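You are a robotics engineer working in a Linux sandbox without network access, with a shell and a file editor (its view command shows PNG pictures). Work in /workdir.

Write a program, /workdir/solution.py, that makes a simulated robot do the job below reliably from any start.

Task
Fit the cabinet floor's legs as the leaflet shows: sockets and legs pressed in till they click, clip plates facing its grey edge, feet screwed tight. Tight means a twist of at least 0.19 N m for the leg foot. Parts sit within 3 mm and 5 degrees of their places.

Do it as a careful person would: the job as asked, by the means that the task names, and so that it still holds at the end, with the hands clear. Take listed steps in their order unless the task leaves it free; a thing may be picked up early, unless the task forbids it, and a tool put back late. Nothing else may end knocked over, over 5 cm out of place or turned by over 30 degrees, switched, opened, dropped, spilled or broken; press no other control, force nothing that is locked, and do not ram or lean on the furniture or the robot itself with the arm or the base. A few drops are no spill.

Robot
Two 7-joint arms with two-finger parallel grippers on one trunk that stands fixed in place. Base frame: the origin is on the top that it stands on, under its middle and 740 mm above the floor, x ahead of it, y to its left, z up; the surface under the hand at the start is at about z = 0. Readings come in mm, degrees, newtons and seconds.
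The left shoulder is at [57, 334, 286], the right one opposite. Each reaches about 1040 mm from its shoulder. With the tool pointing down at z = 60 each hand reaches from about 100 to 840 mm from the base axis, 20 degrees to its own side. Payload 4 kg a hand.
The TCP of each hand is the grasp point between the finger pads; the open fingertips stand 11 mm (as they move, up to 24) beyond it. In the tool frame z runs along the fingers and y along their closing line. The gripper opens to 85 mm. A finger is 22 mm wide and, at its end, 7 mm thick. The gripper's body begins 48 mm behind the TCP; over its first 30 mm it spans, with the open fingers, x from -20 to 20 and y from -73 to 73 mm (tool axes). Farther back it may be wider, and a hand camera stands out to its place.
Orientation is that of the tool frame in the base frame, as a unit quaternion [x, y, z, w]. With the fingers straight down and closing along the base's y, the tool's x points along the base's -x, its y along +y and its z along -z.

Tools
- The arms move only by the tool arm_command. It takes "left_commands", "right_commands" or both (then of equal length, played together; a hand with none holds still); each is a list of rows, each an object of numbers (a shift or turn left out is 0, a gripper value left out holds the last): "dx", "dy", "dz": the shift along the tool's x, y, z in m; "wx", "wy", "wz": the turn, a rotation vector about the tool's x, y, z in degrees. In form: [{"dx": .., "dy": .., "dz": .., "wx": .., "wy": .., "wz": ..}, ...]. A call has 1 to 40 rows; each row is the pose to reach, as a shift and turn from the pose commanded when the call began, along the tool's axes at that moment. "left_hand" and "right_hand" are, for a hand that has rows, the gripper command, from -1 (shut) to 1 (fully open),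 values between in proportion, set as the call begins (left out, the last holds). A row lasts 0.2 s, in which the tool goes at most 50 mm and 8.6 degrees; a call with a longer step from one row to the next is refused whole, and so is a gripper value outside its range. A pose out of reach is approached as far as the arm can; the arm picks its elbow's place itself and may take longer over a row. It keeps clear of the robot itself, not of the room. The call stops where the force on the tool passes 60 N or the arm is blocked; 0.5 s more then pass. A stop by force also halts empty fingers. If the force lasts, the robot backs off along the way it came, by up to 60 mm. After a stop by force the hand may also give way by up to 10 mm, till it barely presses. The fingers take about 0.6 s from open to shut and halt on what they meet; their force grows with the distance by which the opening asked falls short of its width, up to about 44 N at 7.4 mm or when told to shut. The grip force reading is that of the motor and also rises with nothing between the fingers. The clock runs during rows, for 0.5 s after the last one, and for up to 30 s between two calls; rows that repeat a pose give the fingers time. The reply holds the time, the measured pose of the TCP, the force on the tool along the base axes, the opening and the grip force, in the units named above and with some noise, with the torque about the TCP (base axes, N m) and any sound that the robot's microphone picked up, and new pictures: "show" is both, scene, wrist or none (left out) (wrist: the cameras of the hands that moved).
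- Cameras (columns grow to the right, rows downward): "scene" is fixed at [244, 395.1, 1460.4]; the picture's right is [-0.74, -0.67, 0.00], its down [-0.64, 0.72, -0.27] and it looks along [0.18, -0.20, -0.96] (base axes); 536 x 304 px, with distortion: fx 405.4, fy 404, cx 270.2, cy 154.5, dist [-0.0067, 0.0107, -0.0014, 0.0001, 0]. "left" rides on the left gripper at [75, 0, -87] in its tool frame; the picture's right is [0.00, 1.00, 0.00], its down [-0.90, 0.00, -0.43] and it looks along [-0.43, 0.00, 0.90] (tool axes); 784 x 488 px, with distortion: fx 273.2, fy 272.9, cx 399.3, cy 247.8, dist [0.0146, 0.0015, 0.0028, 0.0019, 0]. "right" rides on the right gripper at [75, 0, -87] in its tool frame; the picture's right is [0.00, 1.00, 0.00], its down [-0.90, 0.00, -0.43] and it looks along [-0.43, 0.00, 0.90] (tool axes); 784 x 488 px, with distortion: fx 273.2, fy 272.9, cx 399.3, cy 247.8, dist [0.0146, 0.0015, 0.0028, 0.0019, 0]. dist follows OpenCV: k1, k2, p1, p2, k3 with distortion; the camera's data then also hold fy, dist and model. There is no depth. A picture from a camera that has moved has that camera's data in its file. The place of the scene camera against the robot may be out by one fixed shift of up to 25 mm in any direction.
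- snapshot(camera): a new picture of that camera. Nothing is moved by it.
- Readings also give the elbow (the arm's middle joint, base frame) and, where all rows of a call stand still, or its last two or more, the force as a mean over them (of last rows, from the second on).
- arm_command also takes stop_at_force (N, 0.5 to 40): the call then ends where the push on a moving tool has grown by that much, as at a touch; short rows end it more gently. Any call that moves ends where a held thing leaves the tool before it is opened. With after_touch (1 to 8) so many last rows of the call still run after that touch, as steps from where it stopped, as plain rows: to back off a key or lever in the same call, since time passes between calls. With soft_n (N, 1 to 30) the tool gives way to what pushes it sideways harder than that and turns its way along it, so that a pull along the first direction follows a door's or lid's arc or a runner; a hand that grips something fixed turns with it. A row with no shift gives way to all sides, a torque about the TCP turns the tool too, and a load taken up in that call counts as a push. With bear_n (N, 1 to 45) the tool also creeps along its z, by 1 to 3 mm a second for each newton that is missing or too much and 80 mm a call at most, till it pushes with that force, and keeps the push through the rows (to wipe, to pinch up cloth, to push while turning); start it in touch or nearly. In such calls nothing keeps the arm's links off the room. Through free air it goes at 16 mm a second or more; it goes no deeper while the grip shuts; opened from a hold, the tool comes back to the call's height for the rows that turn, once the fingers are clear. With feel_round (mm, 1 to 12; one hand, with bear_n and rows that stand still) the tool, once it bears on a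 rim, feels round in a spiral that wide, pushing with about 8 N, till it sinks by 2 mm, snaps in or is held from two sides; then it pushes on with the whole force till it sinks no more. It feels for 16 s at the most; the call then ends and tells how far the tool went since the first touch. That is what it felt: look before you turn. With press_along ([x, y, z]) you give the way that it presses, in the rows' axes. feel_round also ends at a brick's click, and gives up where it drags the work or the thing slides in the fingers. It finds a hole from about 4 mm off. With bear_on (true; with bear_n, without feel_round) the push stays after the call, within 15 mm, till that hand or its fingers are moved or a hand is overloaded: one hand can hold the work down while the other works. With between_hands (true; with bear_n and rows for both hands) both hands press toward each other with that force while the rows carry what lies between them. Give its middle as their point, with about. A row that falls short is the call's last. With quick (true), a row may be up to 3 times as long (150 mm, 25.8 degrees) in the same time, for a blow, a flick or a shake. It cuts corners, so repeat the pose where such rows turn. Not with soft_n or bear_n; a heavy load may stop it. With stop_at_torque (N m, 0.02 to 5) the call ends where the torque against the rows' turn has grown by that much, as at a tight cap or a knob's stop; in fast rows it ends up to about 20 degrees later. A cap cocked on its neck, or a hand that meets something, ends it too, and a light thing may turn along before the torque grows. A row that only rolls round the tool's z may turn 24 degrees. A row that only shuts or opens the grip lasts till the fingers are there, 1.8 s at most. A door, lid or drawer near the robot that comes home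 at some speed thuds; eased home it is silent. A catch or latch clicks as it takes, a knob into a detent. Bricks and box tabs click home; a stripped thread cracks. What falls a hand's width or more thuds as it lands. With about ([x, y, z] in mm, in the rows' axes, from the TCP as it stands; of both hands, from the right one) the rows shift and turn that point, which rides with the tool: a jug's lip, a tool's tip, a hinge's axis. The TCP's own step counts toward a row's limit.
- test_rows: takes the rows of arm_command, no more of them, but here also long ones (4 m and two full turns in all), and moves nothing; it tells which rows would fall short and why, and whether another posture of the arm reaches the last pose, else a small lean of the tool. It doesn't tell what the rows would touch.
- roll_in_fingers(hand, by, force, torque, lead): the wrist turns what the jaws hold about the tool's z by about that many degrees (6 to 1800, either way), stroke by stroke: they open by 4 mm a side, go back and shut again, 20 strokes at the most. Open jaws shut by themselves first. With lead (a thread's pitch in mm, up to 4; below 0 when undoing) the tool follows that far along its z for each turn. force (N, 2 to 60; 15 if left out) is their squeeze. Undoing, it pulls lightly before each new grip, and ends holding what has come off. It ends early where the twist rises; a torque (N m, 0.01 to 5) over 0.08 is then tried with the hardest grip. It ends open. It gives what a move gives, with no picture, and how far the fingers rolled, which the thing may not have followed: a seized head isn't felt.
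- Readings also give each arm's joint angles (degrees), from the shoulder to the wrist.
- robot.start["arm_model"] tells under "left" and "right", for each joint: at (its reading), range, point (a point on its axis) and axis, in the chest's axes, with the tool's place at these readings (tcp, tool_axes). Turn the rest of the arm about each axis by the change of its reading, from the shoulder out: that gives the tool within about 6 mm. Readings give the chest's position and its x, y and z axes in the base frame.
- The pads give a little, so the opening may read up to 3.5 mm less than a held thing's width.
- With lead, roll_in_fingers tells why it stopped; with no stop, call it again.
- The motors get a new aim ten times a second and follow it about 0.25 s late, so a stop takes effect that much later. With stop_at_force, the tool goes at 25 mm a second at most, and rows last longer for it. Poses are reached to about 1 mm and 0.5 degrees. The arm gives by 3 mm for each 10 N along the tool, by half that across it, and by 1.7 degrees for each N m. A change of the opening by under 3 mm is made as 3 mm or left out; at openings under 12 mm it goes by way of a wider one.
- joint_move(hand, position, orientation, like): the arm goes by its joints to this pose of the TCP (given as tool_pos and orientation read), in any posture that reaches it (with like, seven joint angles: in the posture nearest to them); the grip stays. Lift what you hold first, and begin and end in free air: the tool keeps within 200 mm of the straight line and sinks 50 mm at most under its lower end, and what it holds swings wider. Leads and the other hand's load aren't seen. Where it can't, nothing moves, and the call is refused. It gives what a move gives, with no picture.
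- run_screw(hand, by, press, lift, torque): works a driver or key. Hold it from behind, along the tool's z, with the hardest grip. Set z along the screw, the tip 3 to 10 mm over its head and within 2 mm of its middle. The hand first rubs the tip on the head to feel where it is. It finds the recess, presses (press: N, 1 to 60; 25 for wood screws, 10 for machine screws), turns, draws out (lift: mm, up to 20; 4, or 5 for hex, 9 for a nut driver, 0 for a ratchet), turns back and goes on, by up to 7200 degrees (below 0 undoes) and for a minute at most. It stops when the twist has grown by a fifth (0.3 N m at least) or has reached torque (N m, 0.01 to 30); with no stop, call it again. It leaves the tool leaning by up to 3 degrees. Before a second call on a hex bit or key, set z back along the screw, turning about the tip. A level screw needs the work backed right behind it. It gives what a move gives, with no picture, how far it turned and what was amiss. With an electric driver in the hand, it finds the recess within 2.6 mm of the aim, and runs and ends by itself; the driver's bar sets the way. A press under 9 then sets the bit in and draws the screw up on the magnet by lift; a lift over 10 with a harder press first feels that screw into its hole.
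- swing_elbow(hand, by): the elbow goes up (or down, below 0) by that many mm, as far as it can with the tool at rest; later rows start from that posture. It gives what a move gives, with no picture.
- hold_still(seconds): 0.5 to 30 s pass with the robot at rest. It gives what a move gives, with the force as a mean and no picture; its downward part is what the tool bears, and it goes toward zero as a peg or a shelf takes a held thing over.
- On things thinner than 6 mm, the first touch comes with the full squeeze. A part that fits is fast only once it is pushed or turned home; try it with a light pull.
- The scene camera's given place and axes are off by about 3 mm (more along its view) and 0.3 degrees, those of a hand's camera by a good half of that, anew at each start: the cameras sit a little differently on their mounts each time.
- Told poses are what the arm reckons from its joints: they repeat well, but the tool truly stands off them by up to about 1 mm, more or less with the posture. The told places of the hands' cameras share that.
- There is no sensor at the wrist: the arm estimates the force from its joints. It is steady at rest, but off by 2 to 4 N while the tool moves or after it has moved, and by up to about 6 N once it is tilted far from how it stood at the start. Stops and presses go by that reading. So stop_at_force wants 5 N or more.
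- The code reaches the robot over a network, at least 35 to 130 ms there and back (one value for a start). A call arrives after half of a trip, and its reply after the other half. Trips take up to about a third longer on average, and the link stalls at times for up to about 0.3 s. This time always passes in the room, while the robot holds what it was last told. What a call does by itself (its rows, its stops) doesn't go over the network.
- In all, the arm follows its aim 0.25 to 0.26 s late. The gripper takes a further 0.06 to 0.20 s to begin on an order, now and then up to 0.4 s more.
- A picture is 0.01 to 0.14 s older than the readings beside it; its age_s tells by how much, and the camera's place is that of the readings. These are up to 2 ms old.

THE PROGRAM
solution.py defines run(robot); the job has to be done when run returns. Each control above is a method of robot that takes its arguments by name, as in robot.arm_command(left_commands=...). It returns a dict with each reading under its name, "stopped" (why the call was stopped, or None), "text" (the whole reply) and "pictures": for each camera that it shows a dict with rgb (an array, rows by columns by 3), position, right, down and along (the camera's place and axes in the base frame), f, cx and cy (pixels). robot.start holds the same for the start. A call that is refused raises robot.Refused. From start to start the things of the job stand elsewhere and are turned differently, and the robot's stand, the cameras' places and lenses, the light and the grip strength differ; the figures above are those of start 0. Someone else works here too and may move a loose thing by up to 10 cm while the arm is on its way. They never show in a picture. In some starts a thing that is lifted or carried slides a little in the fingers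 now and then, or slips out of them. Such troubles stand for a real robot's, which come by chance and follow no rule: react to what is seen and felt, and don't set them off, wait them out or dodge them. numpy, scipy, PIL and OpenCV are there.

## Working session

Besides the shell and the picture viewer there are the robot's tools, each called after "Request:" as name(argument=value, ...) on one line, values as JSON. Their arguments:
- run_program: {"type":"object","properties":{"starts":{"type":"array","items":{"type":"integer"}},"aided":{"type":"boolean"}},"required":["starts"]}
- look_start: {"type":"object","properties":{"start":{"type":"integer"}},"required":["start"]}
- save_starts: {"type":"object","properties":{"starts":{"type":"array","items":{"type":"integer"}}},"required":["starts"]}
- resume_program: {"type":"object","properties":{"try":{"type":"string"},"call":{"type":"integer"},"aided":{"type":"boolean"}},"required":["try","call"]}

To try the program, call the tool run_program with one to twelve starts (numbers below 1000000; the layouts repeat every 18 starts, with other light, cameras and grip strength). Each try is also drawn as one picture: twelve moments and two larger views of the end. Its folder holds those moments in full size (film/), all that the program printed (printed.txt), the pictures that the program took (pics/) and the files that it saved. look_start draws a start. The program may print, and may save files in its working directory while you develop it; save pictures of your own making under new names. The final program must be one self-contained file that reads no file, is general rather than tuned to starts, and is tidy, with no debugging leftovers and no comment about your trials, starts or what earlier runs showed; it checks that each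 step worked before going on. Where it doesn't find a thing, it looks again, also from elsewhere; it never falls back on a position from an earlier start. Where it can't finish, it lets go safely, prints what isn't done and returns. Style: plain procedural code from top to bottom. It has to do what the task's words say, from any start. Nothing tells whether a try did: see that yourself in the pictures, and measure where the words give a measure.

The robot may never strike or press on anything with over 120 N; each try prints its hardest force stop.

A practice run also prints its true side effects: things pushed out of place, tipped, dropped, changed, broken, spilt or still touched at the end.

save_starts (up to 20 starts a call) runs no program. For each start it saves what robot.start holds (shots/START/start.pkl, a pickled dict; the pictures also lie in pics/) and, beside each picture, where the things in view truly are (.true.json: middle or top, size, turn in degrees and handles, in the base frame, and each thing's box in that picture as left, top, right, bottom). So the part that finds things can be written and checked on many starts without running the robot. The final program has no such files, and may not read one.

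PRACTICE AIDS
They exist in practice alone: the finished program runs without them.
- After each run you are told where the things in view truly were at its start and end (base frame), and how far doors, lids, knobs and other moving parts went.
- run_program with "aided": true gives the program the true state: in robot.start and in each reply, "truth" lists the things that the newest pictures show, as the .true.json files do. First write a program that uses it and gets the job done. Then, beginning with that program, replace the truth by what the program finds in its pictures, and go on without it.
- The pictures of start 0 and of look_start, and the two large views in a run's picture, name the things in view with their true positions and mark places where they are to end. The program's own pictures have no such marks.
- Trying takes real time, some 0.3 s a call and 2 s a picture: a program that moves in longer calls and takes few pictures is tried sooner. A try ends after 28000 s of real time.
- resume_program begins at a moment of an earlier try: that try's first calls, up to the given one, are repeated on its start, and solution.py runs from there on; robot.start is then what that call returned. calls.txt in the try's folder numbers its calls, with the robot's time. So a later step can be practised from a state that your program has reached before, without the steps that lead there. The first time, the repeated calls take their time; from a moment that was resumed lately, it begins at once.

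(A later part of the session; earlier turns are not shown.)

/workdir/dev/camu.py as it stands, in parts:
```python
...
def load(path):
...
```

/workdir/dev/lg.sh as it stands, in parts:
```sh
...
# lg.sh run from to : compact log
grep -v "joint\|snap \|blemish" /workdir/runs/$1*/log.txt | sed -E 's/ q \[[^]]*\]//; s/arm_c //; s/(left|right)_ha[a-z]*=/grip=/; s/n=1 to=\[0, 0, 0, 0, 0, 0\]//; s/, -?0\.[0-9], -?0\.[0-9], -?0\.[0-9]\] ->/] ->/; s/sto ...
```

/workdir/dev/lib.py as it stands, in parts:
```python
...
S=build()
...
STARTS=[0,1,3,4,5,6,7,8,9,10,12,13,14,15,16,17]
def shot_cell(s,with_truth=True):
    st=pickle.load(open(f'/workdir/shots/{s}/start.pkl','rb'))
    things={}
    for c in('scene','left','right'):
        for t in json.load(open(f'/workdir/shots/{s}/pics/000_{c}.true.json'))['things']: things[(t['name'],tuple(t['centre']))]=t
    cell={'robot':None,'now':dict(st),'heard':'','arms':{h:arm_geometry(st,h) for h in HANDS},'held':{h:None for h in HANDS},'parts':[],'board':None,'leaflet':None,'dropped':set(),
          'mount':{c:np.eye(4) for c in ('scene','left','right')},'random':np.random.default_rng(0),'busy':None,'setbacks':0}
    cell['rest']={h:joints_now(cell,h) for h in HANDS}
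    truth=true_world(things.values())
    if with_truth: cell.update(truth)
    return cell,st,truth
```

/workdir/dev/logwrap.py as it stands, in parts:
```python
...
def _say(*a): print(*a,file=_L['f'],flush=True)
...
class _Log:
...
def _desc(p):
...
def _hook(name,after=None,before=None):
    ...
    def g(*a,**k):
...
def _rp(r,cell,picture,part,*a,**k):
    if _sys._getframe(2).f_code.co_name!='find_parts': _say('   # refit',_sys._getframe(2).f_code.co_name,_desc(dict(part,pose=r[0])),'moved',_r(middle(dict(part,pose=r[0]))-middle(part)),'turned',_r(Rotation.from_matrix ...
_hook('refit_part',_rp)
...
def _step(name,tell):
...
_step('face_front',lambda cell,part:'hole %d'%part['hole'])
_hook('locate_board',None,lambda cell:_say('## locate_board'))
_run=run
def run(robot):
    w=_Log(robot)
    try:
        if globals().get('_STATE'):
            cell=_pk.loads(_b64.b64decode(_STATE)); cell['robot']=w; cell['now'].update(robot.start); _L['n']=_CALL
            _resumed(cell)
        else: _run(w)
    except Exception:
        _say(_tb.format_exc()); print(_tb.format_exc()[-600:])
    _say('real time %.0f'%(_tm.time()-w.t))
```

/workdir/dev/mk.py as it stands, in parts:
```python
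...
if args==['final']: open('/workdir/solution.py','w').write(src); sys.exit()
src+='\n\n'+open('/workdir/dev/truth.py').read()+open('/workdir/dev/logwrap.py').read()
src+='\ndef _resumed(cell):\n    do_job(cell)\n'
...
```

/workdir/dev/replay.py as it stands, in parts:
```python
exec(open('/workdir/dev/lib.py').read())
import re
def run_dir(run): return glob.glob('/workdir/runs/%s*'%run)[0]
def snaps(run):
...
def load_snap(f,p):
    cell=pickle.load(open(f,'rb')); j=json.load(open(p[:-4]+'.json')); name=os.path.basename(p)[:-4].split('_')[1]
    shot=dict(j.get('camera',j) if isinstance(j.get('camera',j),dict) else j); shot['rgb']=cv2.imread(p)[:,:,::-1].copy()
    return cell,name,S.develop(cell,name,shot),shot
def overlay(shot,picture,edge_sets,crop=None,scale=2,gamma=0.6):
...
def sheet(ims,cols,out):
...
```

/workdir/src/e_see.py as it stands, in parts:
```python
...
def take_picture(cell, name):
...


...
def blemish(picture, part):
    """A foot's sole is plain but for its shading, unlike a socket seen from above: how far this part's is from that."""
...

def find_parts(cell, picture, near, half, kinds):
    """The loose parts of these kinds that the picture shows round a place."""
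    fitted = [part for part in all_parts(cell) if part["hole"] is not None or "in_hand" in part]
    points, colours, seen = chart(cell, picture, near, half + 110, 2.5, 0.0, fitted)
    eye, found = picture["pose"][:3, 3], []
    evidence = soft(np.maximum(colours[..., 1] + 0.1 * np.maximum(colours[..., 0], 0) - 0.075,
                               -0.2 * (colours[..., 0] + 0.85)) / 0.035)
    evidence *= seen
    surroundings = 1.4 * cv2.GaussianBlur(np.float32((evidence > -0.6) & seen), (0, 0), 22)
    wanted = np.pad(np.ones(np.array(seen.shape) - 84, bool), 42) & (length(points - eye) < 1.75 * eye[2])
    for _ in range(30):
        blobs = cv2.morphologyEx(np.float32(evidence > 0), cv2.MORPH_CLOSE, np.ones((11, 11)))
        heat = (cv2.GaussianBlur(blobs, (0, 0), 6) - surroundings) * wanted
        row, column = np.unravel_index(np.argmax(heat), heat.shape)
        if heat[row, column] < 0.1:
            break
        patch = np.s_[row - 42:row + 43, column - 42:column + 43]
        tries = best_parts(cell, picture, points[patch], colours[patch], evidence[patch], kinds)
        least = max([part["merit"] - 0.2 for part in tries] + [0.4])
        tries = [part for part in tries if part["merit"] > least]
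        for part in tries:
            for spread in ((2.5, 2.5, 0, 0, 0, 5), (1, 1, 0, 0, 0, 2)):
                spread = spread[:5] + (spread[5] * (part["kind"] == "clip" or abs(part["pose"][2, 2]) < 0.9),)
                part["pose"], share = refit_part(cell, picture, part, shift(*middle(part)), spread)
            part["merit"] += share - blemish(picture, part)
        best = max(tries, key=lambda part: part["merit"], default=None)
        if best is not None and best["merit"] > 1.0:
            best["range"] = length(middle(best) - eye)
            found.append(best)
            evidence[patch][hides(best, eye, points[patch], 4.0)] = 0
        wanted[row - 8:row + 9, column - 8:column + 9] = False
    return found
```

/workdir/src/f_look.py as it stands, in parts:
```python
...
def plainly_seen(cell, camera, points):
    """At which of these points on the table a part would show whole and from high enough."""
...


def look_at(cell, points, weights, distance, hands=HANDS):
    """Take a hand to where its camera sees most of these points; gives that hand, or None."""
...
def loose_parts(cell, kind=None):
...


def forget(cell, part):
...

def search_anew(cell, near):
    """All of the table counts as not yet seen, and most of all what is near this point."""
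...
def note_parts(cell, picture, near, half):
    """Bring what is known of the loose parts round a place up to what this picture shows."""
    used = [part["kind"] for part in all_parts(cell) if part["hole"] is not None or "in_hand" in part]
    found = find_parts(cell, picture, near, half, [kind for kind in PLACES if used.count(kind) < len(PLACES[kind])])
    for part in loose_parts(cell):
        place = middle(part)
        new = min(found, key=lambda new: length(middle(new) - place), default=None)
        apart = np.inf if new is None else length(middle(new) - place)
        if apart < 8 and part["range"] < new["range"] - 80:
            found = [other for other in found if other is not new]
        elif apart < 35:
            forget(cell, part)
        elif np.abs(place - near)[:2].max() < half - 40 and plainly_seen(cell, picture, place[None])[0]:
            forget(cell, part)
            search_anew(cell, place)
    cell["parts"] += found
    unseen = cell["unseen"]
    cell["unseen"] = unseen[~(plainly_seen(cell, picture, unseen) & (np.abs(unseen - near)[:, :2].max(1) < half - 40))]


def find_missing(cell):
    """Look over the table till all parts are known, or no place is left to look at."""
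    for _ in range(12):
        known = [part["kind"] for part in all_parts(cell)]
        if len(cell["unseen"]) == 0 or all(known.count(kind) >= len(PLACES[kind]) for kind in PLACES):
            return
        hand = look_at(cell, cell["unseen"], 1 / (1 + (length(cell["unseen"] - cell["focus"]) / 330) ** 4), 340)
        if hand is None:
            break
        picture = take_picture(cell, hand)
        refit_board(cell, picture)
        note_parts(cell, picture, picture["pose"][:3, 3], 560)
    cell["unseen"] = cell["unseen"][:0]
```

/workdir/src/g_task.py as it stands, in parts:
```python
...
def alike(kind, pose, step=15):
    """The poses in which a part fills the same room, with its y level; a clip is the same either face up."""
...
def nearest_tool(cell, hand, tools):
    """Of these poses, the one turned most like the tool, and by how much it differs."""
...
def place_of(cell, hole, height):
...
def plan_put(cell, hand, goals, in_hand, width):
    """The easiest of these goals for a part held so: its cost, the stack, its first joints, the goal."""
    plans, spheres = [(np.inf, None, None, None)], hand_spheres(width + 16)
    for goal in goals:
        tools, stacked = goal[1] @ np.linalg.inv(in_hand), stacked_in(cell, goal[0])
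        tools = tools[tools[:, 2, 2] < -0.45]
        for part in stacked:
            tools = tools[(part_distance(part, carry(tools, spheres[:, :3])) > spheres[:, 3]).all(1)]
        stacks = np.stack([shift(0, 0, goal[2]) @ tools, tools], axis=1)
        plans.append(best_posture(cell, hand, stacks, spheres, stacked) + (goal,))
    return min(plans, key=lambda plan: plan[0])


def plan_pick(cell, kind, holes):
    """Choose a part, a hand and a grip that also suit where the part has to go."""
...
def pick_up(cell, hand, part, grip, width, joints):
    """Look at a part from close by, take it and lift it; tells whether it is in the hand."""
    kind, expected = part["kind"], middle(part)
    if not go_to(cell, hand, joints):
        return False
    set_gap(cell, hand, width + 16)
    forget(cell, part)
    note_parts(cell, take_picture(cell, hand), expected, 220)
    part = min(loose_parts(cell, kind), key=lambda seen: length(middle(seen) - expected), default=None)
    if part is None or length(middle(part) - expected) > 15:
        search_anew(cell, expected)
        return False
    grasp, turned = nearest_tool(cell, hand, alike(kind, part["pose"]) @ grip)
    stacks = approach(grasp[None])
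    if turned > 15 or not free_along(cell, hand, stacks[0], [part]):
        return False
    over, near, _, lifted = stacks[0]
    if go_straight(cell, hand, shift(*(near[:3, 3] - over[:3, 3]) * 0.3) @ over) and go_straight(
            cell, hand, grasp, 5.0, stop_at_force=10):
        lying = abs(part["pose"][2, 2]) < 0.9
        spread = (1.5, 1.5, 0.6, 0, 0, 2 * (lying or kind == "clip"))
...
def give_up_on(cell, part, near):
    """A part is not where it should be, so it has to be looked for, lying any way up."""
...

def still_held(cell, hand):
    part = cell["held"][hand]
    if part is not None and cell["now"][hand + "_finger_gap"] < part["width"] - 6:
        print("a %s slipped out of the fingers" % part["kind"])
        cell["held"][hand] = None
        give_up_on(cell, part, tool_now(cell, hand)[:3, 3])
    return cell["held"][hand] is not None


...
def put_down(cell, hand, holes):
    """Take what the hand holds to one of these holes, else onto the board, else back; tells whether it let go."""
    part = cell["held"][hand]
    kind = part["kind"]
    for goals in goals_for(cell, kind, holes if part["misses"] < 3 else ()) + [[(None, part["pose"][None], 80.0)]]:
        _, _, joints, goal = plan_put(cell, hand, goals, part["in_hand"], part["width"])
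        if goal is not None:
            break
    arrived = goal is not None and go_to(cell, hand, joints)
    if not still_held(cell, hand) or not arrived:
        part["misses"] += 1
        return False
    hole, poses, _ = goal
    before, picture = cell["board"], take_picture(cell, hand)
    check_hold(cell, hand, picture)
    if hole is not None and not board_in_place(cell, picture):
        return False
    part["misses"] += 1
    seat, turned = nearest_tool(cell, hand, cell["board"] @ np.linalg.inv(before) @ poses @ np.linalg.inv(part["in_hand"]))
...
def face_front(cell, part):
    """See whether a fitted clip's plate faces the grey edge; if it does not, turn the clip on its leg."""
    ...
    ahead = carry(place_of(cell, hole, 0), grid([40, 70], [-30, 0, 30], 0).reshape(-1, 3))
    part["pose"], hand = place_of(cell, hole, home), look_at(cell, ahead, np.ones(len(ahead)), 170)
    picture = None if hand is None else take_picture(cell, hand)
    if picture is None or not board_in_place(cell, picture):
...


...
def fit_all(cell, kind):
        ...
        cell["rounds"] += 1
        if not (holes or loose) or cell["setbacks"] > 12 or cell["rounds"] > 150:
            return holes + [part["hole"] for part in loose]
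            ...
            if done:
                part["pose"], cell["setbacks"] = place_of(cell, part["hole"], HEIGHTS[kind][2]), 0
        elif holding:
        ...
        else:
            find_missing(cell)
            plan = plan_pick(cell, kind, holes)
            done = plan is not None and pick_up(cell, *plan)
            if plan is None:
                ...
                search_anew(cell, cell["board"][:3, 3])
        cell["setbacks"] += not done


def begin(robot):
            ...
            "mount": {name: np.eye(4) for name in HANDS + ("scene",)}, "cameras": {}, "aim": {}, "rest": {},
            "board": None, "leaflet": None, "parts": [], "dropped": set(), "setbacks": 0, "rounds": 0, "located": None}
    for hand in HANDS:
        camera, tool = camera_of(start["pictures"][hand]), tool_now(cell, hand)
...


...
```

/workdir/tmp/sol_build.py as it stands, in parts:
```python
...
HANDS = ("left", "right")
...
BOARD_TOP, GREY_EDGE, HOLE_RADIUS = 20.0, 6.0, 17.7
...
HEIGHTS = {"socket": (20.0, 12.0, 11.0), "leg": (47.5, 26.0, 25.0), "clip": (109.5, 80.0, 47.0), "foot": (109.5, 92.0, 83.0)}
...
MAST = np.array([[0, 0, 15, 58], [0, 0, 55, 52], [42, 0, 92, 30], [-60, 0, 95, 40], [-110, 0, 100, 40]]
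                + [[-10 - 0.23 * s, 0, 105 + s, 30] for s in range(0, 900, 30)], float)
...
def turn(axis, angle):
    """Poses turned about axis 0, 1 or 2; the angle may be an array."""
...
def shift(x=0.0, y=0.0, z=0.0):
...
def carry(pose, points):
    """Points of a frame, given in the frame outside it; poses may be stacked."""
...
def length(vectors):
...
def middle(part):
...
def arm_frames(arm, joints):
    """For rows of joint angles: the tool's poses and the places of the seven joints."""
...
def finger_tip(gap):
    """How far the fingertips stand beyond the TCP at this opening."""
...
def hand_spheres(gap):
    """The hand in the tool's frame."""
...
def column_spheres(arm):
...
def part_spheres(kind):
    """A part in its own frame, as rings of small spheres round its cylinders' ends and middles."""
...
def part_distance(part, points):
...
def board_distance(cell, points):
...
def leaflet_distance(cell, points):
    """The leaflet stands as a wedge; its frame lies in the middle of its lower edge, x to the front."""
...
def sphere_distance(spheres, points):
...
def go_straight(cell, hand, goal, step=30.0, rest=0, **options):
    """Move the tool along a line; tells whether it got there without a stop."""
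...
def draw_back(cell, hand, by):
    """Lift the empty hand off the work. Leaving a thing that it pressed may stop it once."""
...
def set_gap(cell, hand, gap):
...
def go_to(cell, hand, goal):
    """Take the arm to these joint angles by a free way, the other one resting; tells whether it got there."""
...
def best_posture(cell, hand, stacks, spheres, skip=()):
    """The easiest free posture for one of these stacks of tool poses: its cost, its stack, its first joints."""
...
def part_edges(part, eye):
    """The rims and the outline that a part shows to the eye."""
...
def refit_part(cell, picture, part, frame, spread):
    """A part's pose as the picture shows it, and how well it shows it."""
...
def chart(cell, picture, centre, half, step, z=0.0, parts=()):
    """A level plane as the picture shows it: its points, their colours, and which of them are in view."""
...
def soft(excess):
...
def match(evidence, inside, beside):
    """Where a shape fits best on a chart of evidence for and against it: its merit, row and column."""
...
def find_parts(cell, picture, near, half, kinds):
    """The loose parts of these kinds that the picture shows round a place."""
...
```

```bash
cd /workdir; python3 - <<'E'
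import glob,re,numpy as np
for f in sorted(glob.glob('/workdir/runs/02[0-9]*/log.txt')):
    L=open(f).read().split('\n')
    for i,l in enumerate(L):
        if l.startswith('## put_down'): k=i; kind=l.split()[3]
        if '# insert' in l:
            seg=[x for x in L[k:i] if re.match(r'\d+ t',x) and 'arm_c' in x]
            m=re.search(r'to=(\[[^]]*\])',seg[1] if len(seg)>1 else seg[0]); d=eval(m.group(1)); tilt=np.degrees(np.arctan2(d[0],d[2]))
            if kind=='leg' and tilt>40 or 'False' in l or abs(tilt)>55: print(f[14:25],kind,'tilt %.0f'%tilt,l.strip(),'feel' if any('feel_rou' in x for x in seg) else '',re.search(r'-> (\[[^]]*\])',seg[-1]).group(1))
E
```

```text
021_start0/ socket tilt -61 # insert True lower face 11.2  [408.3, 107.6, 49.1]
021_start0/ leg tilt 45 # insert True lower face 27.3  [676.1, 92.4, 79.0]
021_start0/ leg tilt 45 # insert True lower face 26.8  [406.4, 109.7, 79.2]
021_start12 leg tilt 44 # insert True lower face 27.0  [318.7, -90.8, 78.2]
021_start12 leg tilt 44 # insert True lower face 27.4  [333.9, 174.6, 78.9]
021_start12 leg tilt 45 # insert True lower face 27.2  [207.1, 175.9, 79.1]
023_start10 socket tilt -60 # insert True lower face 10.5  [410.2, 92.7, 49.9]
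023_start10 leg tilt -60 # insert True lower face 27.4  [401.1, 109.3, 75.2]
023_start10 leg tilt 44 # insert True lower face 26.7 feel [683.4, -16.9, 78.7]
023_start10 leg tilt 61 # insert True lower face 27.0  [665.2, 102.6, 76.0]
023_start5/ leg tilt 45 # insert True lower face 26.5  [261.4, -31.3, 78.2]
023_start5/ leg tilt 61 # insert True lower face 27.6  [253.4, 219.8, 75.4]
023_start5/ leg tilt 61 # insert True lower face 27.2  [373.8, 217.1, 76.4]
024_start18 socket tilt -61 # insert True lower face 10.6  [407.7, 108.0, 49.6]
024_start18 leg tilt 44 # insert True lower face 27.3 feel [406.0, 86.2, 79.5]
024_start18 leg tilt 61 # insert True lower face 27.2  [667.3, -15.1, 76.9]
024_start20 socket tilt -60 # insert True lower face 11.2  [422.2, 107.9, 49.9]
024_start20 leg tilt 61 # insert True lower face 27.2  [423.5, -14.5, 76.3]
024_start20 leg tilt -60 # insert True lower face 26.4  [672.2, 94.2, 75.6]
024_start20 leg tilt 60 # insert True lower face 27.4  [426.0, 111.9, 75.3]
024_start21 leg tilt 46 # insert True lower face 26.4  [260.3, 278.7, 79.0]
024_start21 leg tilt 60 # insert True lower face 27.2  [256.5, 28.6, 75.2]
024_start22 leg tilt 45 # insert True lower face 26.5  [261.7, -41.6, 78.4]
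024_start22 leg tilt 44 # insert True lower face 26.8  [383.7, 222.7, 78.7]
024_start22 leg tilt -60 # insert False lower face 44.0 feel [245.5, 219.5, 68.5]
024_start22 leg tilt -60 # insert False lower face 44.6 feel [239.4, 221.2, 68.5]
024_start22 leg tilt -60 # insert False lower face 44.0 feel [241.8, 219.2, 68.5]
024_start22 leg tilt 61 # insert True lower face 27.3  [248.1, 218.1, 76.1]
024_start24 leg tilt 45 # insert True lower face 27.0  [376.0, 122.3, 79.3]
024_start24 leg tilt 44 # insert True lower face 27.3 feel [367.3, -141.7, 78.5]
024_start24 leg tilt 60 # insert False lower face 44.0 feel [235.6, 137.1, 68.2]
024_start24 leg tilt 60 # insert False lower face 44.1 feel [234.2, 136.2, 68.7]
024_start24 leg tilt 61 # insert False lower face 43.7 feel [233.0, 138.0, 68.1]
024_start24 leg tilt 60 # insert True lower face 27.2  [248.3, -119.6, 76.2]
024_start24 leg tilt 45 # insert True lower face 26.7  [235.5, 135.0, 79.1]
024_start25 socket tilt 15 # insert False lower face 30.6  [380.2, 232.3, 72.1]
024_start25 socket tilt 45 # insert False lower face 37.5  [252.6, -28.3, 77.9]
024_start25 leg tilt 45 # insert True lower face 27.0  [388.1, -44.0, 79.7]
024_start25 leg tilt 61 # insert True lower face 27.4  [387.3, 221.6, 76.6]
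024_start25 leg tilt 60 # insert True lower face 27.2  [238.1, -24.0, 76.1]
024_start29 socket tilt -1 # insert False lower face 30.1  [684.8, 100.2, 70.3]
024_start29 socket tilt -60 # insert True lower face 10.9 feel [421.8, -22.7, 50.1]
024_start33 leg tilt 45 # insert True lower face 26.6  [263.3, -34.7, 78.7]
024_start33 leg tilt 43 # insert True lower face 26.8  [250.0, 222.6, 78.3]
```

```bash
cd /workdir; sh() { echo "--- $1 $2"; tail -n +$2 runs/024_start$1/log.txt | awk 'NR>1&&/^## ->/{print; exit} {print}' | grep -v "snap \|blemish\|joint" | sed -E 's/ q \[[^]]*\]//; s/arm_c //; s/ Tz [-0-9.]+//; s/stopped in row [0-9]+ \((left|right) hand\): //' | cut -c1-170; }; sh 18 533; sh 20 279; sh 20 292; sh 21 463; sh 21 517; sh 33 131; sh 33 145;  sh 33 292; sh 25 245
```

```text
--- 18 533
## pick_up left clip[810.3, -55.6, 9.0] yaw-82.9 m1.57 lean 30 width 42
313 t641 l left_han=0.36 n=1 to=[0, 0, 0, 0, 0, 0] -> [795.8, -31.9, 111.7] F [-2.1, 0.4, 0.1] gap 58.5  
## -> pick_up FAILED
--- 20 279
## pick_up left leg[187.1, 75.4, 16.0] tilt90>-26 m1.21 lean 60 width 32
170 t352 l left_han=0.13 n=1 to=[0, 0, 0, 0, 0, 0] -> [213.0, 62.8, 112.9] F [1.1, 1.0, -0.2] gap 48.4  
   #   seen leg[188.2, 74.2, 16.0] tilt90>-26 m1.55
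   #   seen foot[303.2, 64.3, 20.3] m1.35
172 t354 l n=1 to=[5.2, 0.5, 13.8, -0.0, -0.0, -0.1] -> [210.9, 63.5, 98.1] F [0.7, 0.0, 1.6] gap 48.4  
173 t357 l stop_at_=10 n=14 to=[18.1, -0.0, 67.6, 0.0, -0.0, -0.0] -> [194.0, 71.4, 30.9] F [0.1, 0.3, -0.1] gap 48.4  
   # refit pick_up leg[190.3, 79.6, 17.1] tilt90>-28 m1.55 moved [2.1, 5.5, 1.1] turned [-0.0, -0.0, -2.2] share 0.24
175 t358 l left_han=0.13 n=1 to=[0, 0, 0, 0, 0, 0] -> [194.5, 71.1, 31.2] F [0.2, 0.0, 0.0] gap 48.4  
176 t359 l n=3 to=[-22.0, 0.0, -82.1, 0.0, -0.0, -0.0] -> [214.7, 61.6, 113.2] F [0.1, 1.5, 0.4] gap 48.4  
## -> pick_up FAILED
--- 20 292
## pick_up left leg[188.2, 74.2, 16.0] tilt90>-26 m1.55 lean 60 width 32
178 t361 l left_han=0.13 n=1 to=[0, 0, 0, 0, 0, 0] -> [214.7, 61.6, 113.1] F [-0.2, 1.5, 0.4] gap 48.4  
   #   seen foot[303.1, 64.5, 20.3] m1.38
   #   seen leg[129.6, 118.8, 16.0] tilt90>-43 m1.47
## -> pick_up FAILED
--- 21 463
## pick_up left clip[164.1, 413.5, 9.0] yaw-161.4 m1.48 lean 30 width 42
280 t522 l left_han=0.36 n=1 to=[0, 0, 0, 0, 0, 0] -> [190.7, 410.5, 111.1] F [1.5, 0.4, 0.1] gap 58.3  
## -> pick_up FAILED
--- 21 517
## face_front hole 0
## -> face_front FAILED
--- 33 131
## pick_up left socket[343.8, 412.7, 18.2] m1.18 lean 0 width 41
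68 t164 l left_han=0.34 n=1 to=[0, 0, 0, 0, 0, 0] -> [343.6, 412.2, 124.5] F [0.5, -0.5, -1.2] gap 56.9  
   #   seen socket[342.5, 414.8, 18.2] m1.65
   #   seen clip[506.4, 356.1, 9.0] yaw-35.6 m1.58
70 t167 l n=1 to=[1.2, -2.2, 15.1, 0.0, -0.0, 0.0] -> [342.4, 415.0, 108.9] F [-0.5, -0.4, -0.5] gap 56.9  
71 t171 l stop_at_=10 n=15 to=[0.0, 0.0, 70.0, 0.0, 0.0, 0.0] -> [342.6, 415.1, 39.5] F [-1.1, 0.5, -1.3] gap 56.9  
   # refit pick_up socket[339.8, 416.5, 18.4] m1.65 moved [-2.7, 1.7, 0.1] turned [0.0, 0.0, 0.0] share 0.05
73 t172 l left_han=0.34 n=1 to=[0, 0, 0, 0, 0, 0] -> [342.7, 415.2, 39.8] F [-1.1, 0.6, -1.3] gap 56.9  
74 t173 l n=3 to=[0.0, 0.0, -85.0, 0.0, 0.0, 0.0] -> [342.2, 415.0, 124.3] F [-0.3, 0.5, -1.4] gap 56.9  
## -> pick_up FAILED
--- 33 145
## pick_up left socket[342.5, 414.8, 18.2] m1.65 lean 0 width 41
76 t175 l left_han=0.34 n=1 to=[0, 0, 0, 0, 0, 0] -> [342.1, 414.9, 124.5] F [0.8, -0.3, -3.0] gap 56.9  
   #   seen socket[286.6, 332.1, 18.2] m1.47
   #   seen clip[506.6, 356.2, 9.0] yaw-35.8 m1.58
## -> pick_up FAILED
--- 33 292
## put_down left leg [0, 1, 2, 3]
## -> put_down FAILED
--- 25 245
## pick_up right leg[302.3, -149.4, 16.0] tilt90>-53 m1.54 lean 45 width 32
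138 t284 r right_ha=0.13 n=1 to=[0, 0, 0, 0, 0, 0] -> [327.2, -184.3, 106.2] F [3.9, 1.5, 0.6] gap 47.6  
   #   seen foot[211.5, -180.1, 20.3] m1.51
   #   seen foot[501.4, -111.3, 20.3] m1.38
   #   seen leg[177.2, -280.4, 16.0] tilt90>8 m1.42
   #   seen leg[300.0, -144.7, 16.0] tilt90>127 m1.64
## -> pick_up FAILED
```

```bash
cd /workdir; sed -n '517,524p' runs/024_start21/log.txt | cut -c1-200; sed -n '288,300p' runs/024_start33/log.txt | cut -c1-260; cat > tmp/r9.py <<'E'
exec(open('/workdir/dev/replay.py').read())
ims=[]; ev=[]
ob=S.best_parts
def bp(cell,picture,points,colours,evidence,kinds):
    r=ob(cell,picture,points,colours,evidence,kinds)
    if length(points[42,42]-c)<70:
        print('   seed',points[42,42].round(),[(q['kind'],round(float(q['merit']),2)) for q in r],'light',np.median(colours[34:51,34:51,0]),'blue',np.median(colours[34:51,34:51,1]))
    return r
S.best_parts=bp
for run,k,c,yaw in (('024_start18',314,np.array([810.3,-55.6,0]),-83),('024_start21',281,np.array([164.1,413.5,0]),-161)):
  for n,f,p,(step,nxt) in snaps(run):
    if n!=k: continue
    cell,hand,pic,shot=load_snap(f,p)
    found=find_parts(cell,pic,c,220,['clip','foot'])
    print(n,p,step,[(q['kind'],middle(q).round(1).tolist(),round(q['merit'],2)) for q in found])
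    part={'kind':'clip','pose':shift(*c)@turn(2,yaw),'hole':None}
    e=part_edges(part,pic['pose'][:3,3]); print(refit_part(cell,pic,part,shift(*middle(part)),(2.5,2.5,0,0,0,5))[1])
    ims.append(overlay(shot,pic,[],scale=1))
    points,colours,seen=chart(cell,pic,c,120,2.5)
    evidence = soft(np.maximum(colours[..., 1] + 0.1 * np.maximum(colours[..., 0], 0) - 0.075,-0.2 * (colours[..., 0] + 0.85)) / 0.035)*seen
    ev.append(cv2.resize(np.uint8(127+127*np.dstack([evidence]*3)),(784,488),interpolation=0))
sheet(ims+ev,2,'/workdir/tmp/o1.png')
E
python3 tmp/r9.py
```

```text
## face_front hole 0
## -> face_front FAILED
## press_home clip hole 0
313 t586 joint r  -> [249.7, 285.4, 165.1] F [-0.6, 1.2, 0.5] Tz 0.11 gap 36.4 q [72, 53, -3, 49, 2, 78, 46]  
314 snap right
   # board [315.3, 150.4] -179.80 share 0.69 True
315 t587 arm_c r right_ha=-0.15 n=1 to=[0, 0, 0, 0, 0, 0] -> [249.7, 285.3, 165.1] F [-0.6, 1.2, 0.5] Tz 0.11 gap 36.4 q [72, 53, -3, 49, 2, 78, 46]  
316 t588 arm_c r n=1 to=[-0.2, -0.1, 8.0, 0.0, -0.0, -0.0] -> [250.2, 284.9, 155.8] F [-1.4, 1.1, -0.5] Tz 0.16 gap 36.4 q [72, 54, -3, 49, 2, 77, 46]  
   # refit pick_up leg[516.4, -245.8, 15.1] tilt90>156 m1.73 moved [-0.5, 0.5, -0.9] turned [0.0, 0.0, -0.1] share 0.84
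165 t332 arm_c l left_han=-1.0 n=1 to=[0, 0, 0, 0, 0, 0] -> [507.7, -242.2, 28.5] F [0.5, -2.0, -0.7] Tz 0.19 gap 32.0 q [65, 59, 4, 86, 92, 24, -124]  
166 t333 arm_c l n=3 to=[53.0, -0.0, -53.0, -0.0, 0.0, -0.0] -> [507.6, -241.3, 102.5] F [1.0, -1.7, -1.5] Tz 0.42 gap 32.0 q [62, 51, -1, 86, 79, 27, -107]  
## -> pick_up OK
## put_down left leg [0, 1, 2, 3]
167 t338 joint l  -> [468.7, -174.7, 117.9] F [-0.7, -2.6, -2.4] Tz 0.49 gap 0.0 q [63, 48, -6, 84, 58, 46, -35] OFFPOSTURE[69.0, 47.0, -1.0, 90.0, 63.0, 47.0, -31.0] ['stopped (left hand): the held thing left the tool; the commanded pose is now the measured o
## -> put_down FAILED
168 t343 joint l  -> [477.6, -138.9, 218.3] F [-0.2, -1.2, -0.8] Tz 0.12 gap 0.0 q [58, 45, -5, 61, 30, 74, 38]  
169 t347 joint l  -> [391.9, -156.2, 340.1] F [-2.0, -0.9, -2.5] Tz 0.18 gap 0.0 q [55, 42, -2, 38, 1, 100, 113]  
170 snap left
   # board [315.5, 99.4] -179.75 share 0.79 True
   #   seen clip[505.4, 357.8, 9.0] yaw-35.2 m1.27
   #   seen foot[261.9, -349.4, 20.3] m1.34
   seed [820. -81.   0.] [('foot', 0.19)] light -0.51829046 blue 0.08252473
   seed [820. -58.   0.] [('foot', 0.22)] light -0.47394243 blue 0.052387465
   seed [ 820. -103.    0.] [('clip', 0.33), ('clip', 0.24)] light -0.08355199 blue 0.07284609
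   seed [798. -81.   0.] [('foot', 0.22)] light -0.4201243 blue 0.008180365
   seed [843. -81.   0.] [('foot', 0.17)] light -0.28994772 blue 0.0018072873
   seed [ 798. -103.    0.] [('clip', 0.3), ('clip', 0.19), ('foot', 0.15)] light -0.10771959 blue -0.009968544
   seed [798. -58.   0.] [('foot', 0.23)] light -0.4865763 blue 0.004230409
   seed [843. -58.   0.] [('foot', 0.18)] light -0.33587754 blue -0.008179394
   seed [ 843. -103.    0.] [('clip', 0.31), ('clip', 0.24)] light -0.18045132 blue -0.01506022
314 /workdir/runs/024_start18/pics/356_left.png pick_up left clip[810.3, -55.6, 9.0] yaw-82.9 m1.57 lean 30 width 42 []
0.9431818181818182
   seed [137. 411.   0.] [('clip', 0.33), ('clip', 0.22), ('foot', 0.08)] light -0.5658442 blue 0.02641949
   seed [159. 416.   0.] [('foot', 0.14)] light -0.37659994 blue 0.021815185
   seed [114. 408.   0.] [('clip', 0.3), ('clip', 0.23)] light -0.31370267 blue 0.019071799
   seed [137. 434.   0.] [('clip', 0.3), ('clip', 0.21), ('foot', 0.11)] light -0.35437828 blue -0.009192904
   seed [137. 388.   0.] [('clip', 0.29), ('clip', 0.19), ('foot', 0.08)] light -0.32659882 blue -0.0031821486
   seed [159. 394.   0.] [('foot', 0.14)] light -0.28175792 blue 0.004504623
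   seed [159. 438.   0.] [('clip', 0.33), ('clip', 0.22), ('foot', 0.1)] light -0.2907163 blue -0.01635719
   seed [114. 386.   0.] [('clip', 0.28), ('clip', 0.18), ('foot', 0.06)] light -0.42670256 blue -0.018491123
   seed [114. 431.   0.] [('clip', 0.29), ('clip', 0.24)] light -0.33098075 blue -0.025791055
281 /workdir/runs/024_start21/pics/323_left.png pick_up left clip[164.1, 413.5, 9.0] yaw-161.4 m1.48 lean 30 width 42 []
0.9318181818181818
```

View /workdir/tmp/o1.png

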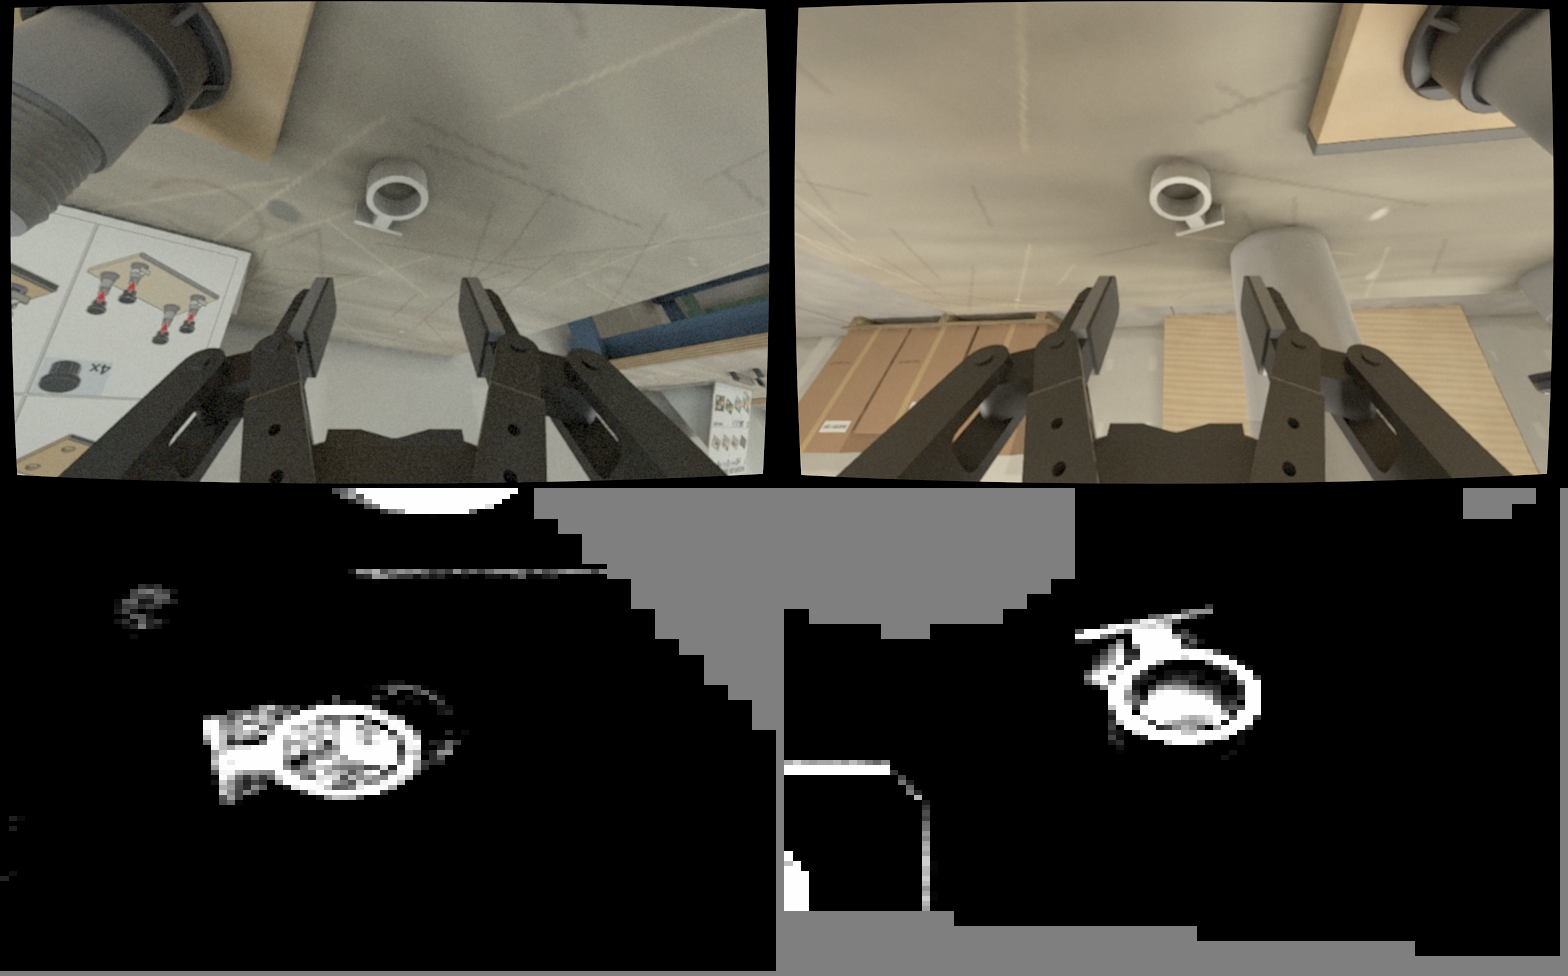

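```bash
cd /workdir; cat > tmp/j4.py <<'E'
exec(open('/workdir/dev/replay.py').read())
np.set_printoptions(suppress=True,linewidth=200,precision=0)
allp=[]
for s in STARTS:
    cell,st,truth=shot_cell(s)
    if 'board' in truth: allp+=[carry(np.linalg.inv(truth['board']),middle(p)) for p in truth['parts']]
allp=np.array(allp); print('parts in board frame',allp.min(0),allp.max(0))
rows=[]
for f in sorted(glob.glob('/workdir/runs/02[34]*/log.txt')):
    last={}; step=''; cell=pickle.load(open(sorted(glob.glob(f[:-7]+'state_*'))[0],'rb')); path=[]
    for l in open(f):
        if l.startswith('## '):
            if path and step.startswith('put_down'):
                P=np.vstack(path); B=carry(np.linalg.inv(cell['board']),P)
                rows.append((f[14:25],step[9:20],P[:,2].max(),B[:,0].max(),B[:,0].min(),np.abs(B[:,1]).max(),len(path),B[0,:2]))
            step=l[3:]; path=[]
        m=re.match(r'(\d+) t(\d+) (\w+) ([lr]) .*q (\[[^]]*\])',l)
        if m:
            q=eval(m.group(5)); h=m.group(4)
            if m.group(3)=='joint' and h in last: path.append(arm_frames(cell['arms']['left' if h=='l' else 'right'],np.linspace(last[h],q,9))[0][:,:3,3])
            last[h]=q
A=np.array([r[2:7] for r in rows]); print(len(A)); print(np.percentile(A,[10,50,75,90,97,100],axis=0))
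for r in rows:
    if r[2]>380 or r[3]>300 : print(r[0],r[1],np.array(r[2:7]),r[7])
E
python3 tmp/j4.py; python3 -c "import mujoco" ; python3 -c "import pybullet"
```

```text
parts in board frame [-272. -494.    9.] [293. 522.  20.]
143
[[ 117.  -61. -175.  129.    1.]
 [ 182.   70.  -67.  274.    2.]
 [ 208.  127.   -1.  376.    2.]
 [ 259.  228.   64.  437.    3.]
 [ 334.  261.   68.  486.    3.]
 [ 496.  287.   75.  523.    6.]]
023_start5/ right foot  [ 496.   71. -228.  275.    2.] [-42. 275.]Traceback (most recent call last):
  File "<string>", line 1, in <module>
    import pybullet
ModuleNotFoundError: No module named 'pybullet'
```

```bash
cd /workdir; cp -r src tmp/src_024; python3 - <<'E'
s=open('src/e_see.py').read()
s=s.replace('''def find_parts(cell, picture, near, half, kinds):
    """The loose parts of these kinds that the picture shows round a place."""
''','''def settled(cell, picture, part):
    """A loose part, fitted to the picture as it rests."""
    turns, part = part["kind"] == "clip" or abs(part["pose"][2, 2]) < 0.9, dict(part)
    for spread in ((2.5, 2.5, 0, 0, 0, 5 * turns), (1, 1, 0, 0, 0, 2 * turns)):
        part["pose"], part["share"] = refit_part(cell, picture, part, shift(*middle(part)), spread)
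    return dict(part, range=length(middle(part) - picture["pose"][:3, 3]))


def find_parts(cell, picture, near, half, kinds):
    """The loose parts of these kinds that the picture shows round a place.

    After searches in vain, a poorer likeness will do: a part may have come to lean on something.
    """
''')
old=s[s.index('        tries = [part for part in tries if part["merit"] > least]'):s.index('            found.append(best)')]
new='''        tries = [settled(cell, picture, part) for part in tries if part["merit"] > least]
        for part in tries:
            part["merit"] += part["share"] - blemish(picture, part)
        best = max(tries, key=lambda part: part["merit"], default=None)
        if best is not None and best["merit"] > 1.0 - 0.1 * min(cell["searches"], 3) * (best["kind"] in cell["dropped"]):
'''
s=s.replace(old,new)
open('src/e_see.py','w').write(s)

s=open('src/f_look.py').read()
old=s[s.index('    for part in loose_parts(cell):\n        place = middle(part)'):s.index('    cell["parts"] += found')]
new='''    for part in loose_parts(cell):
        place, again = middle(part), settled(cell, picture, part)
        rivals = [new for new in found if length(middle(new) - place) < 35]
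        found = [new for new in found if length(middle(new) - place) >= 35]
        if again["share"] > max([0.75] + [new["share"] + 0.1 for new in rivals]):
            rivals = [again]
        if any(length(middle(new) - place) > 8 or new["range"] - 80 < part["range"] for new in rivals):
            forget(cell, part)
            found += rivals
        elif not rivals and np.abs(place - near)[:2].max() < half - 40 and plainly_seen(cell, picture, place[None])[0]:
            forget(cell, part)
            search_anew(cell, place)
'''
s=s.replace(old,new)
s=s.replace('''def find_missing(cell):''','''def seen_again(cell, hand, part):
    """The part as the hand's camera shows it now; nothing if it is not where it was."""
    place, part["range"] = middle(part), np.inf
    note_parts(cell, take_picture(cell, hand), place, 220)
    forget(cell, part)
    for seen in loose_parts(cell, part["kind"]):
        if length(middle(seen) - place) < 15:
            return seen
    search_anew(cell, place)
    return None


def find_missing(cell):''')
open('src/f_look.py','w').write(s)

s=open('src/g_task.py').read()
s=s.replace('''    plans, spheres = [(np.inf, None, None, None)], hand_spheres(width + 16)
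''','''    plans, spheres = [(np.inf, None, None, None)], hand_spheres(width + 16)
    swept = np.vstack([spheres, hand_spheres(width)])
''').replace('''(part_distance(part, carry(tools, spheres[:, :3])) > spheres[:, 3]).all(1)]
        stacks = np.stack([shift(0, 0, goal[2])''','''(part_distance(part, carry(tools, swept[:, :3])) > swept[:, 3]).all(1)]
        stacks = np.stack([shift(0, 0, goal[2])''')
old=s[s.index('    kind, expected = part["kind"], middle(part)'):s.index('    grasp, turned = nearest_tool(cell, hand, alike(kind, part["pose"]) @ grip)')]
new='''    kind = part["kind"]
    if not go_to(cell, hand, joints):
        return False
    set_gap(cell, hand, width + 16)
    part = seen_again(cell, hand, part)
    if part is None:
        return False
'''
s=s.replace(old,new)
s=s.replace('''def still_held(cell, hand):''','''def room_round(cell, part, moves):
    """How much room a loose part would have after each of these moves."""
    points = carry(part["pose"], part_spheres(part["kind"])[:, :3]) + moves[..., None, :]
    fixed = np.vstack([MAST] + [column_spheres(arm) for arm in cell["arms"].values()])
    rooms = [leaflet_distance(cell, points), sphere_distance(fixed, points)]
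    rooms += [part_distance(other, points) for other in cell["parts"] if other is not part]
    if points[..., 2].min() < BOARD_TOP:
        rooms.append(board_distance(cell, points))
    return np.min(rooms, axis=(0, -1))


def shove(cell, part):
    """Push a part that cannot be taken to where it has more room or is nearer, with the shut fingertips."""
    place, spheres = middle(part), hand_spheres(0)
    moves = carry(turn(2, np.arange(0, 360, 15)), [60, 0, 0])
    rooms = room_round(cell, part, moves[:, None] * np.linspace(0, 1, 5)[:, None])
    merits = np.minimum(rooms[:, -1], 70) - length(place + moves - cell["board"][:3, 3]) ** 2 / 1500
    merits += cell["random"].uniform(0, 2 * cell["setbacks"], len(moves)) + 10 * np.minimum(rooms.min(1) - rooms[:, 0], 0)
    tools = np.concatenate([turn(2, bearing) @ turn(1, 180 + tilt) @ turn(2, np.arange(0, 360, 45))
                            for tilt in (0, 25, 50) for bearing in range(0, 360 if tilt else 45, 30)])
    floor = BOARD_TOP * (board_distance(cell, place * [1, 1, 0]) < 0)
    tools[:, :3, 3] = place * [1, 1, 0] - carry(tools, [0, 0, finger_tip(0)])
    tools[:, 2, 3] += floor + 5 - (carry(tools, spheres[:, :3])[..., 2] - spheres[:, 3]).min(1)
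    for move in moves[np.argsort(-merits)[:12]]:
        starts = np.stack([shift(*-share * move) @ tools for share in (0.6, 0.8, 1.0, 1.3)], axis=1)
        free = (part_distance(part, carry(starts, spheres[:, :3])) > spheres[:, 3] + 6).all(-1)
        starts = starts[np.arange(len(tools)), np.argmax(free, axis=1)][free.any(1)]
        stacks = np.stack([shift(0, 0, 70) @ starts, starts, shift(*0.5 * move) @ tools[free.any(1)]], axis=1)
        cost, stack, joints, hand = min([best_posture(cell, hand, stacks, spheres, [part]) + (hand,) for hand in HANDS],
                                        key=lambda plan: plan[0])
        if cost < np.inf:
            set_gap(cell, hand, 0)
            if go_to(cell, hand, joints):
                if go_straight(cell, hand, stack[1], 5.0, stop_at_force=10):
                    go_straight(cell, hand, stack[2], 5.0, stop_at_force=12)
                draw_back(cell, hand, 70)
            give_up_on(cell, part, place)
            return


def take_next(cell, kind, holes):
    """Pick up a part of this kind; one that cannot be taken is looked at again, and then pushed clear."""
    find_missing(cell)
    plan, known = plan_pick(cell, kind, holes), loose_parts(cell, kind)
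    if plan is not None and cell["setbacks"] % 6 < 5:
        return pick_up(cell, *plan)
    if not known:
        cell["searches"] += kind in cell["dropped"]
        cell["dropped"].add(kind)
        search_anew(cell, cell["board"][:3, 3])
        return False
    part = known[cell["setbacks"] % len(known)] if plan is None else plan[1]
    hand = look_at(cell, middle(part)[None], np.ones(1), 220)
    seen = part if hand is None else seen_again(cell, hand, part)
    if seen is not None and seen["pose"][:3, 2] @ part["pose"][:3, 2] > 0.95:
        shove(cell, seen)
    return False


def still_held(cell, hand):''')
old=s[s.index('            find_missing(cell)\n            plan = plan_pick(cell, kind, holes)\n            done'):s.index('        cell["setbacks"] += not done')]
s=s.replace(old,'''            done = take_next(cell, kind, holes)
''')
s=s.replace('''part["pose"], cell["setbacks"] = place_of(cell, part["hole"], HEIGHTS[kind][2]), 0''','''part["pose"] = place_of(cell, part["hole"], HEIGHTS[kind][2])
                cell["setbacks"] = cell["searches"] = 0''')
s=s.replace('''"board": None, "leaflet": None, "parts": [], "dropped": set(), "setbacks": 0, "rounds": 0, "located": None}''','''"board": None, "leaflet": None, "parts": [], "dropped": set(),
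            "setbacks": 0, "searches": 0, "rounds": 0, "located": None}''')
s=s.replace('''    part["pose"], hand = place_of(cell, hole, home), look_at(cell, ahead, np.ones(len(ahead)), 170)
''','''    part["pose"] = place_of(cell, hole, home)
    hand = look_at(cell, ahead, np.ones(len(ahead)), 170) or look_at(cell, ahead, np.ones(len(ahead)), 220)
''')
s=s.replace('cell["setbacks"] > 12 or cell["rounds"] > 150','cell["setbacks"] > 18 or cell["rounds"] > 180')
open('src/g_task.py','w').write(s)

s=open('dev/logwrap.py').read()
s=s.replace("!='find_parts'","not in('find_parts','settled')").replace("co_namenot in","co_name not in")
s=s.replace("_hook('locate_board'","_step('shove',lambda cell,part:_desc(part))\n_hook('seen_again',lambda r,*a:_say('   # again',r and _desc(r)+' share %.2f'%r['share']))\n_hook('locate_board'")
s=s.replace("cell['robot']=w;","cell['robot']=w; cell.setdefault('searches',0);")
open('dev/logwrap.py','w').write(s)
s=open('dev/replay.py').read()
s=s.replace("cell=pickle.load(open(f,'rb')); j=","cell=pickle.load(open(f,'rb')); cell.setdefault('searches',0); j=")
open('dev/replay.py','w').write(s)
s=open('dev/lib.py').read().replace("'setbacks':0}","'setbacks':0,'searches':0}")
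open('dev/lib.py','w').write(s)
E
cat > tmp/r11.py <<'E'
exec(open('/workdir/dev/replay.py').read())
def d(q): return '%s%s t%.0f s%.2f r%.0f'%(q['kind'],middle(q).round().tolist(),np.degrees(np.arccos(q['pose'][2,2])),q.get('share',0),q['range'])
for run,k,c in (('024_start18',314,[810,-55,0]),('024_start21',281,[164,413,0]),('024_start29',69,[577,243,0])):
  for n,f,p,(step,nxt) in snaps(run):
    if n!=k: continue
    cell,hand,pic,shot=load_snap(f,p)
    cell['parts']=pickle.load(open(sorted(g for g in glob.glob(run_dir(run)+'/state_*') if int(g[-8:-4])<k)[-1],'rb'))['parts']
    before=list(cell['parts']); t=time.time()
    note_parts(cell,pic,np.array(c),220); print(run,'%.1fs'%(time.time()-t))
    print('  gone',[d(q) for q in before if not any(q is o for o in cell['parts'])]); print('  new',[d(q) for q in cell['parts'] if not any(q is o for o in before)])
    print('  again',[d(settled(cell,pic,q)) for q in before if q['hole'] is None and length(middle(q)-c)<330])
E
python3 tmp/r11.py; ls runs/024_start33/state_* | tail -3; ls runs/024_start29/state_* | tail -3
```

```text
024_start18 0.5s
  gone ['clip[810.0, -56.0, 9.0] t0 s0.00 r259']
  new ['clip[810.0, -55.0, 9.0] t0 s0.95 r196']
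  again ['clip[810.0, -55.0, 9.0] t0 s0.95 r196']
024_start21 2.4s
  gone ['clip[164.0, 414.0, 9.0] t0 s0.00 r303']
  new ['clip[164.0, 414.0, 9.0] t0 s0.93 r196']
  again ['clip[164.0, 414.0, 9.0] t0 s0.93 r196']
024_start29 3.8s
  gone ['socket[828.0, 77.0, 18.0] t0 s0.00 r229', 'socket[578.0, 243.0, 18.0] t0 s0.00 rinf', 'foot[458.0, 212.0, 20.0] t0 s0.00 r212']
  new ['socket[519.0, 260.0, 18.0] t0 s0.89 r207', 'socket[803.0, 86.0, 25.0] t106 s0.49 r352', 'foot[456.0, 213.0, 20.0] t0 s0.71 r205']
  again ['socket[829.0, 77.0, 18.0] t0 s0.68 r379', 'socket[571.0, 245.0, 18.0] t0 s0.08 r208', 'foot[456.0, 213.0, 20.0] t0 s0.71 r205', 'foot[358.0, 232.0, 20.0] t0 s0.00 r257']
runs/024_start33/state_0233.pkl
runs/024_start33/state_0240.pkl
runs/024_start33/state_0253.pkl
runs/024_start29/state_0107.pkl
runs/024_start29/state_0115.pkl
runs/024_start29/state_0126.pkl
```

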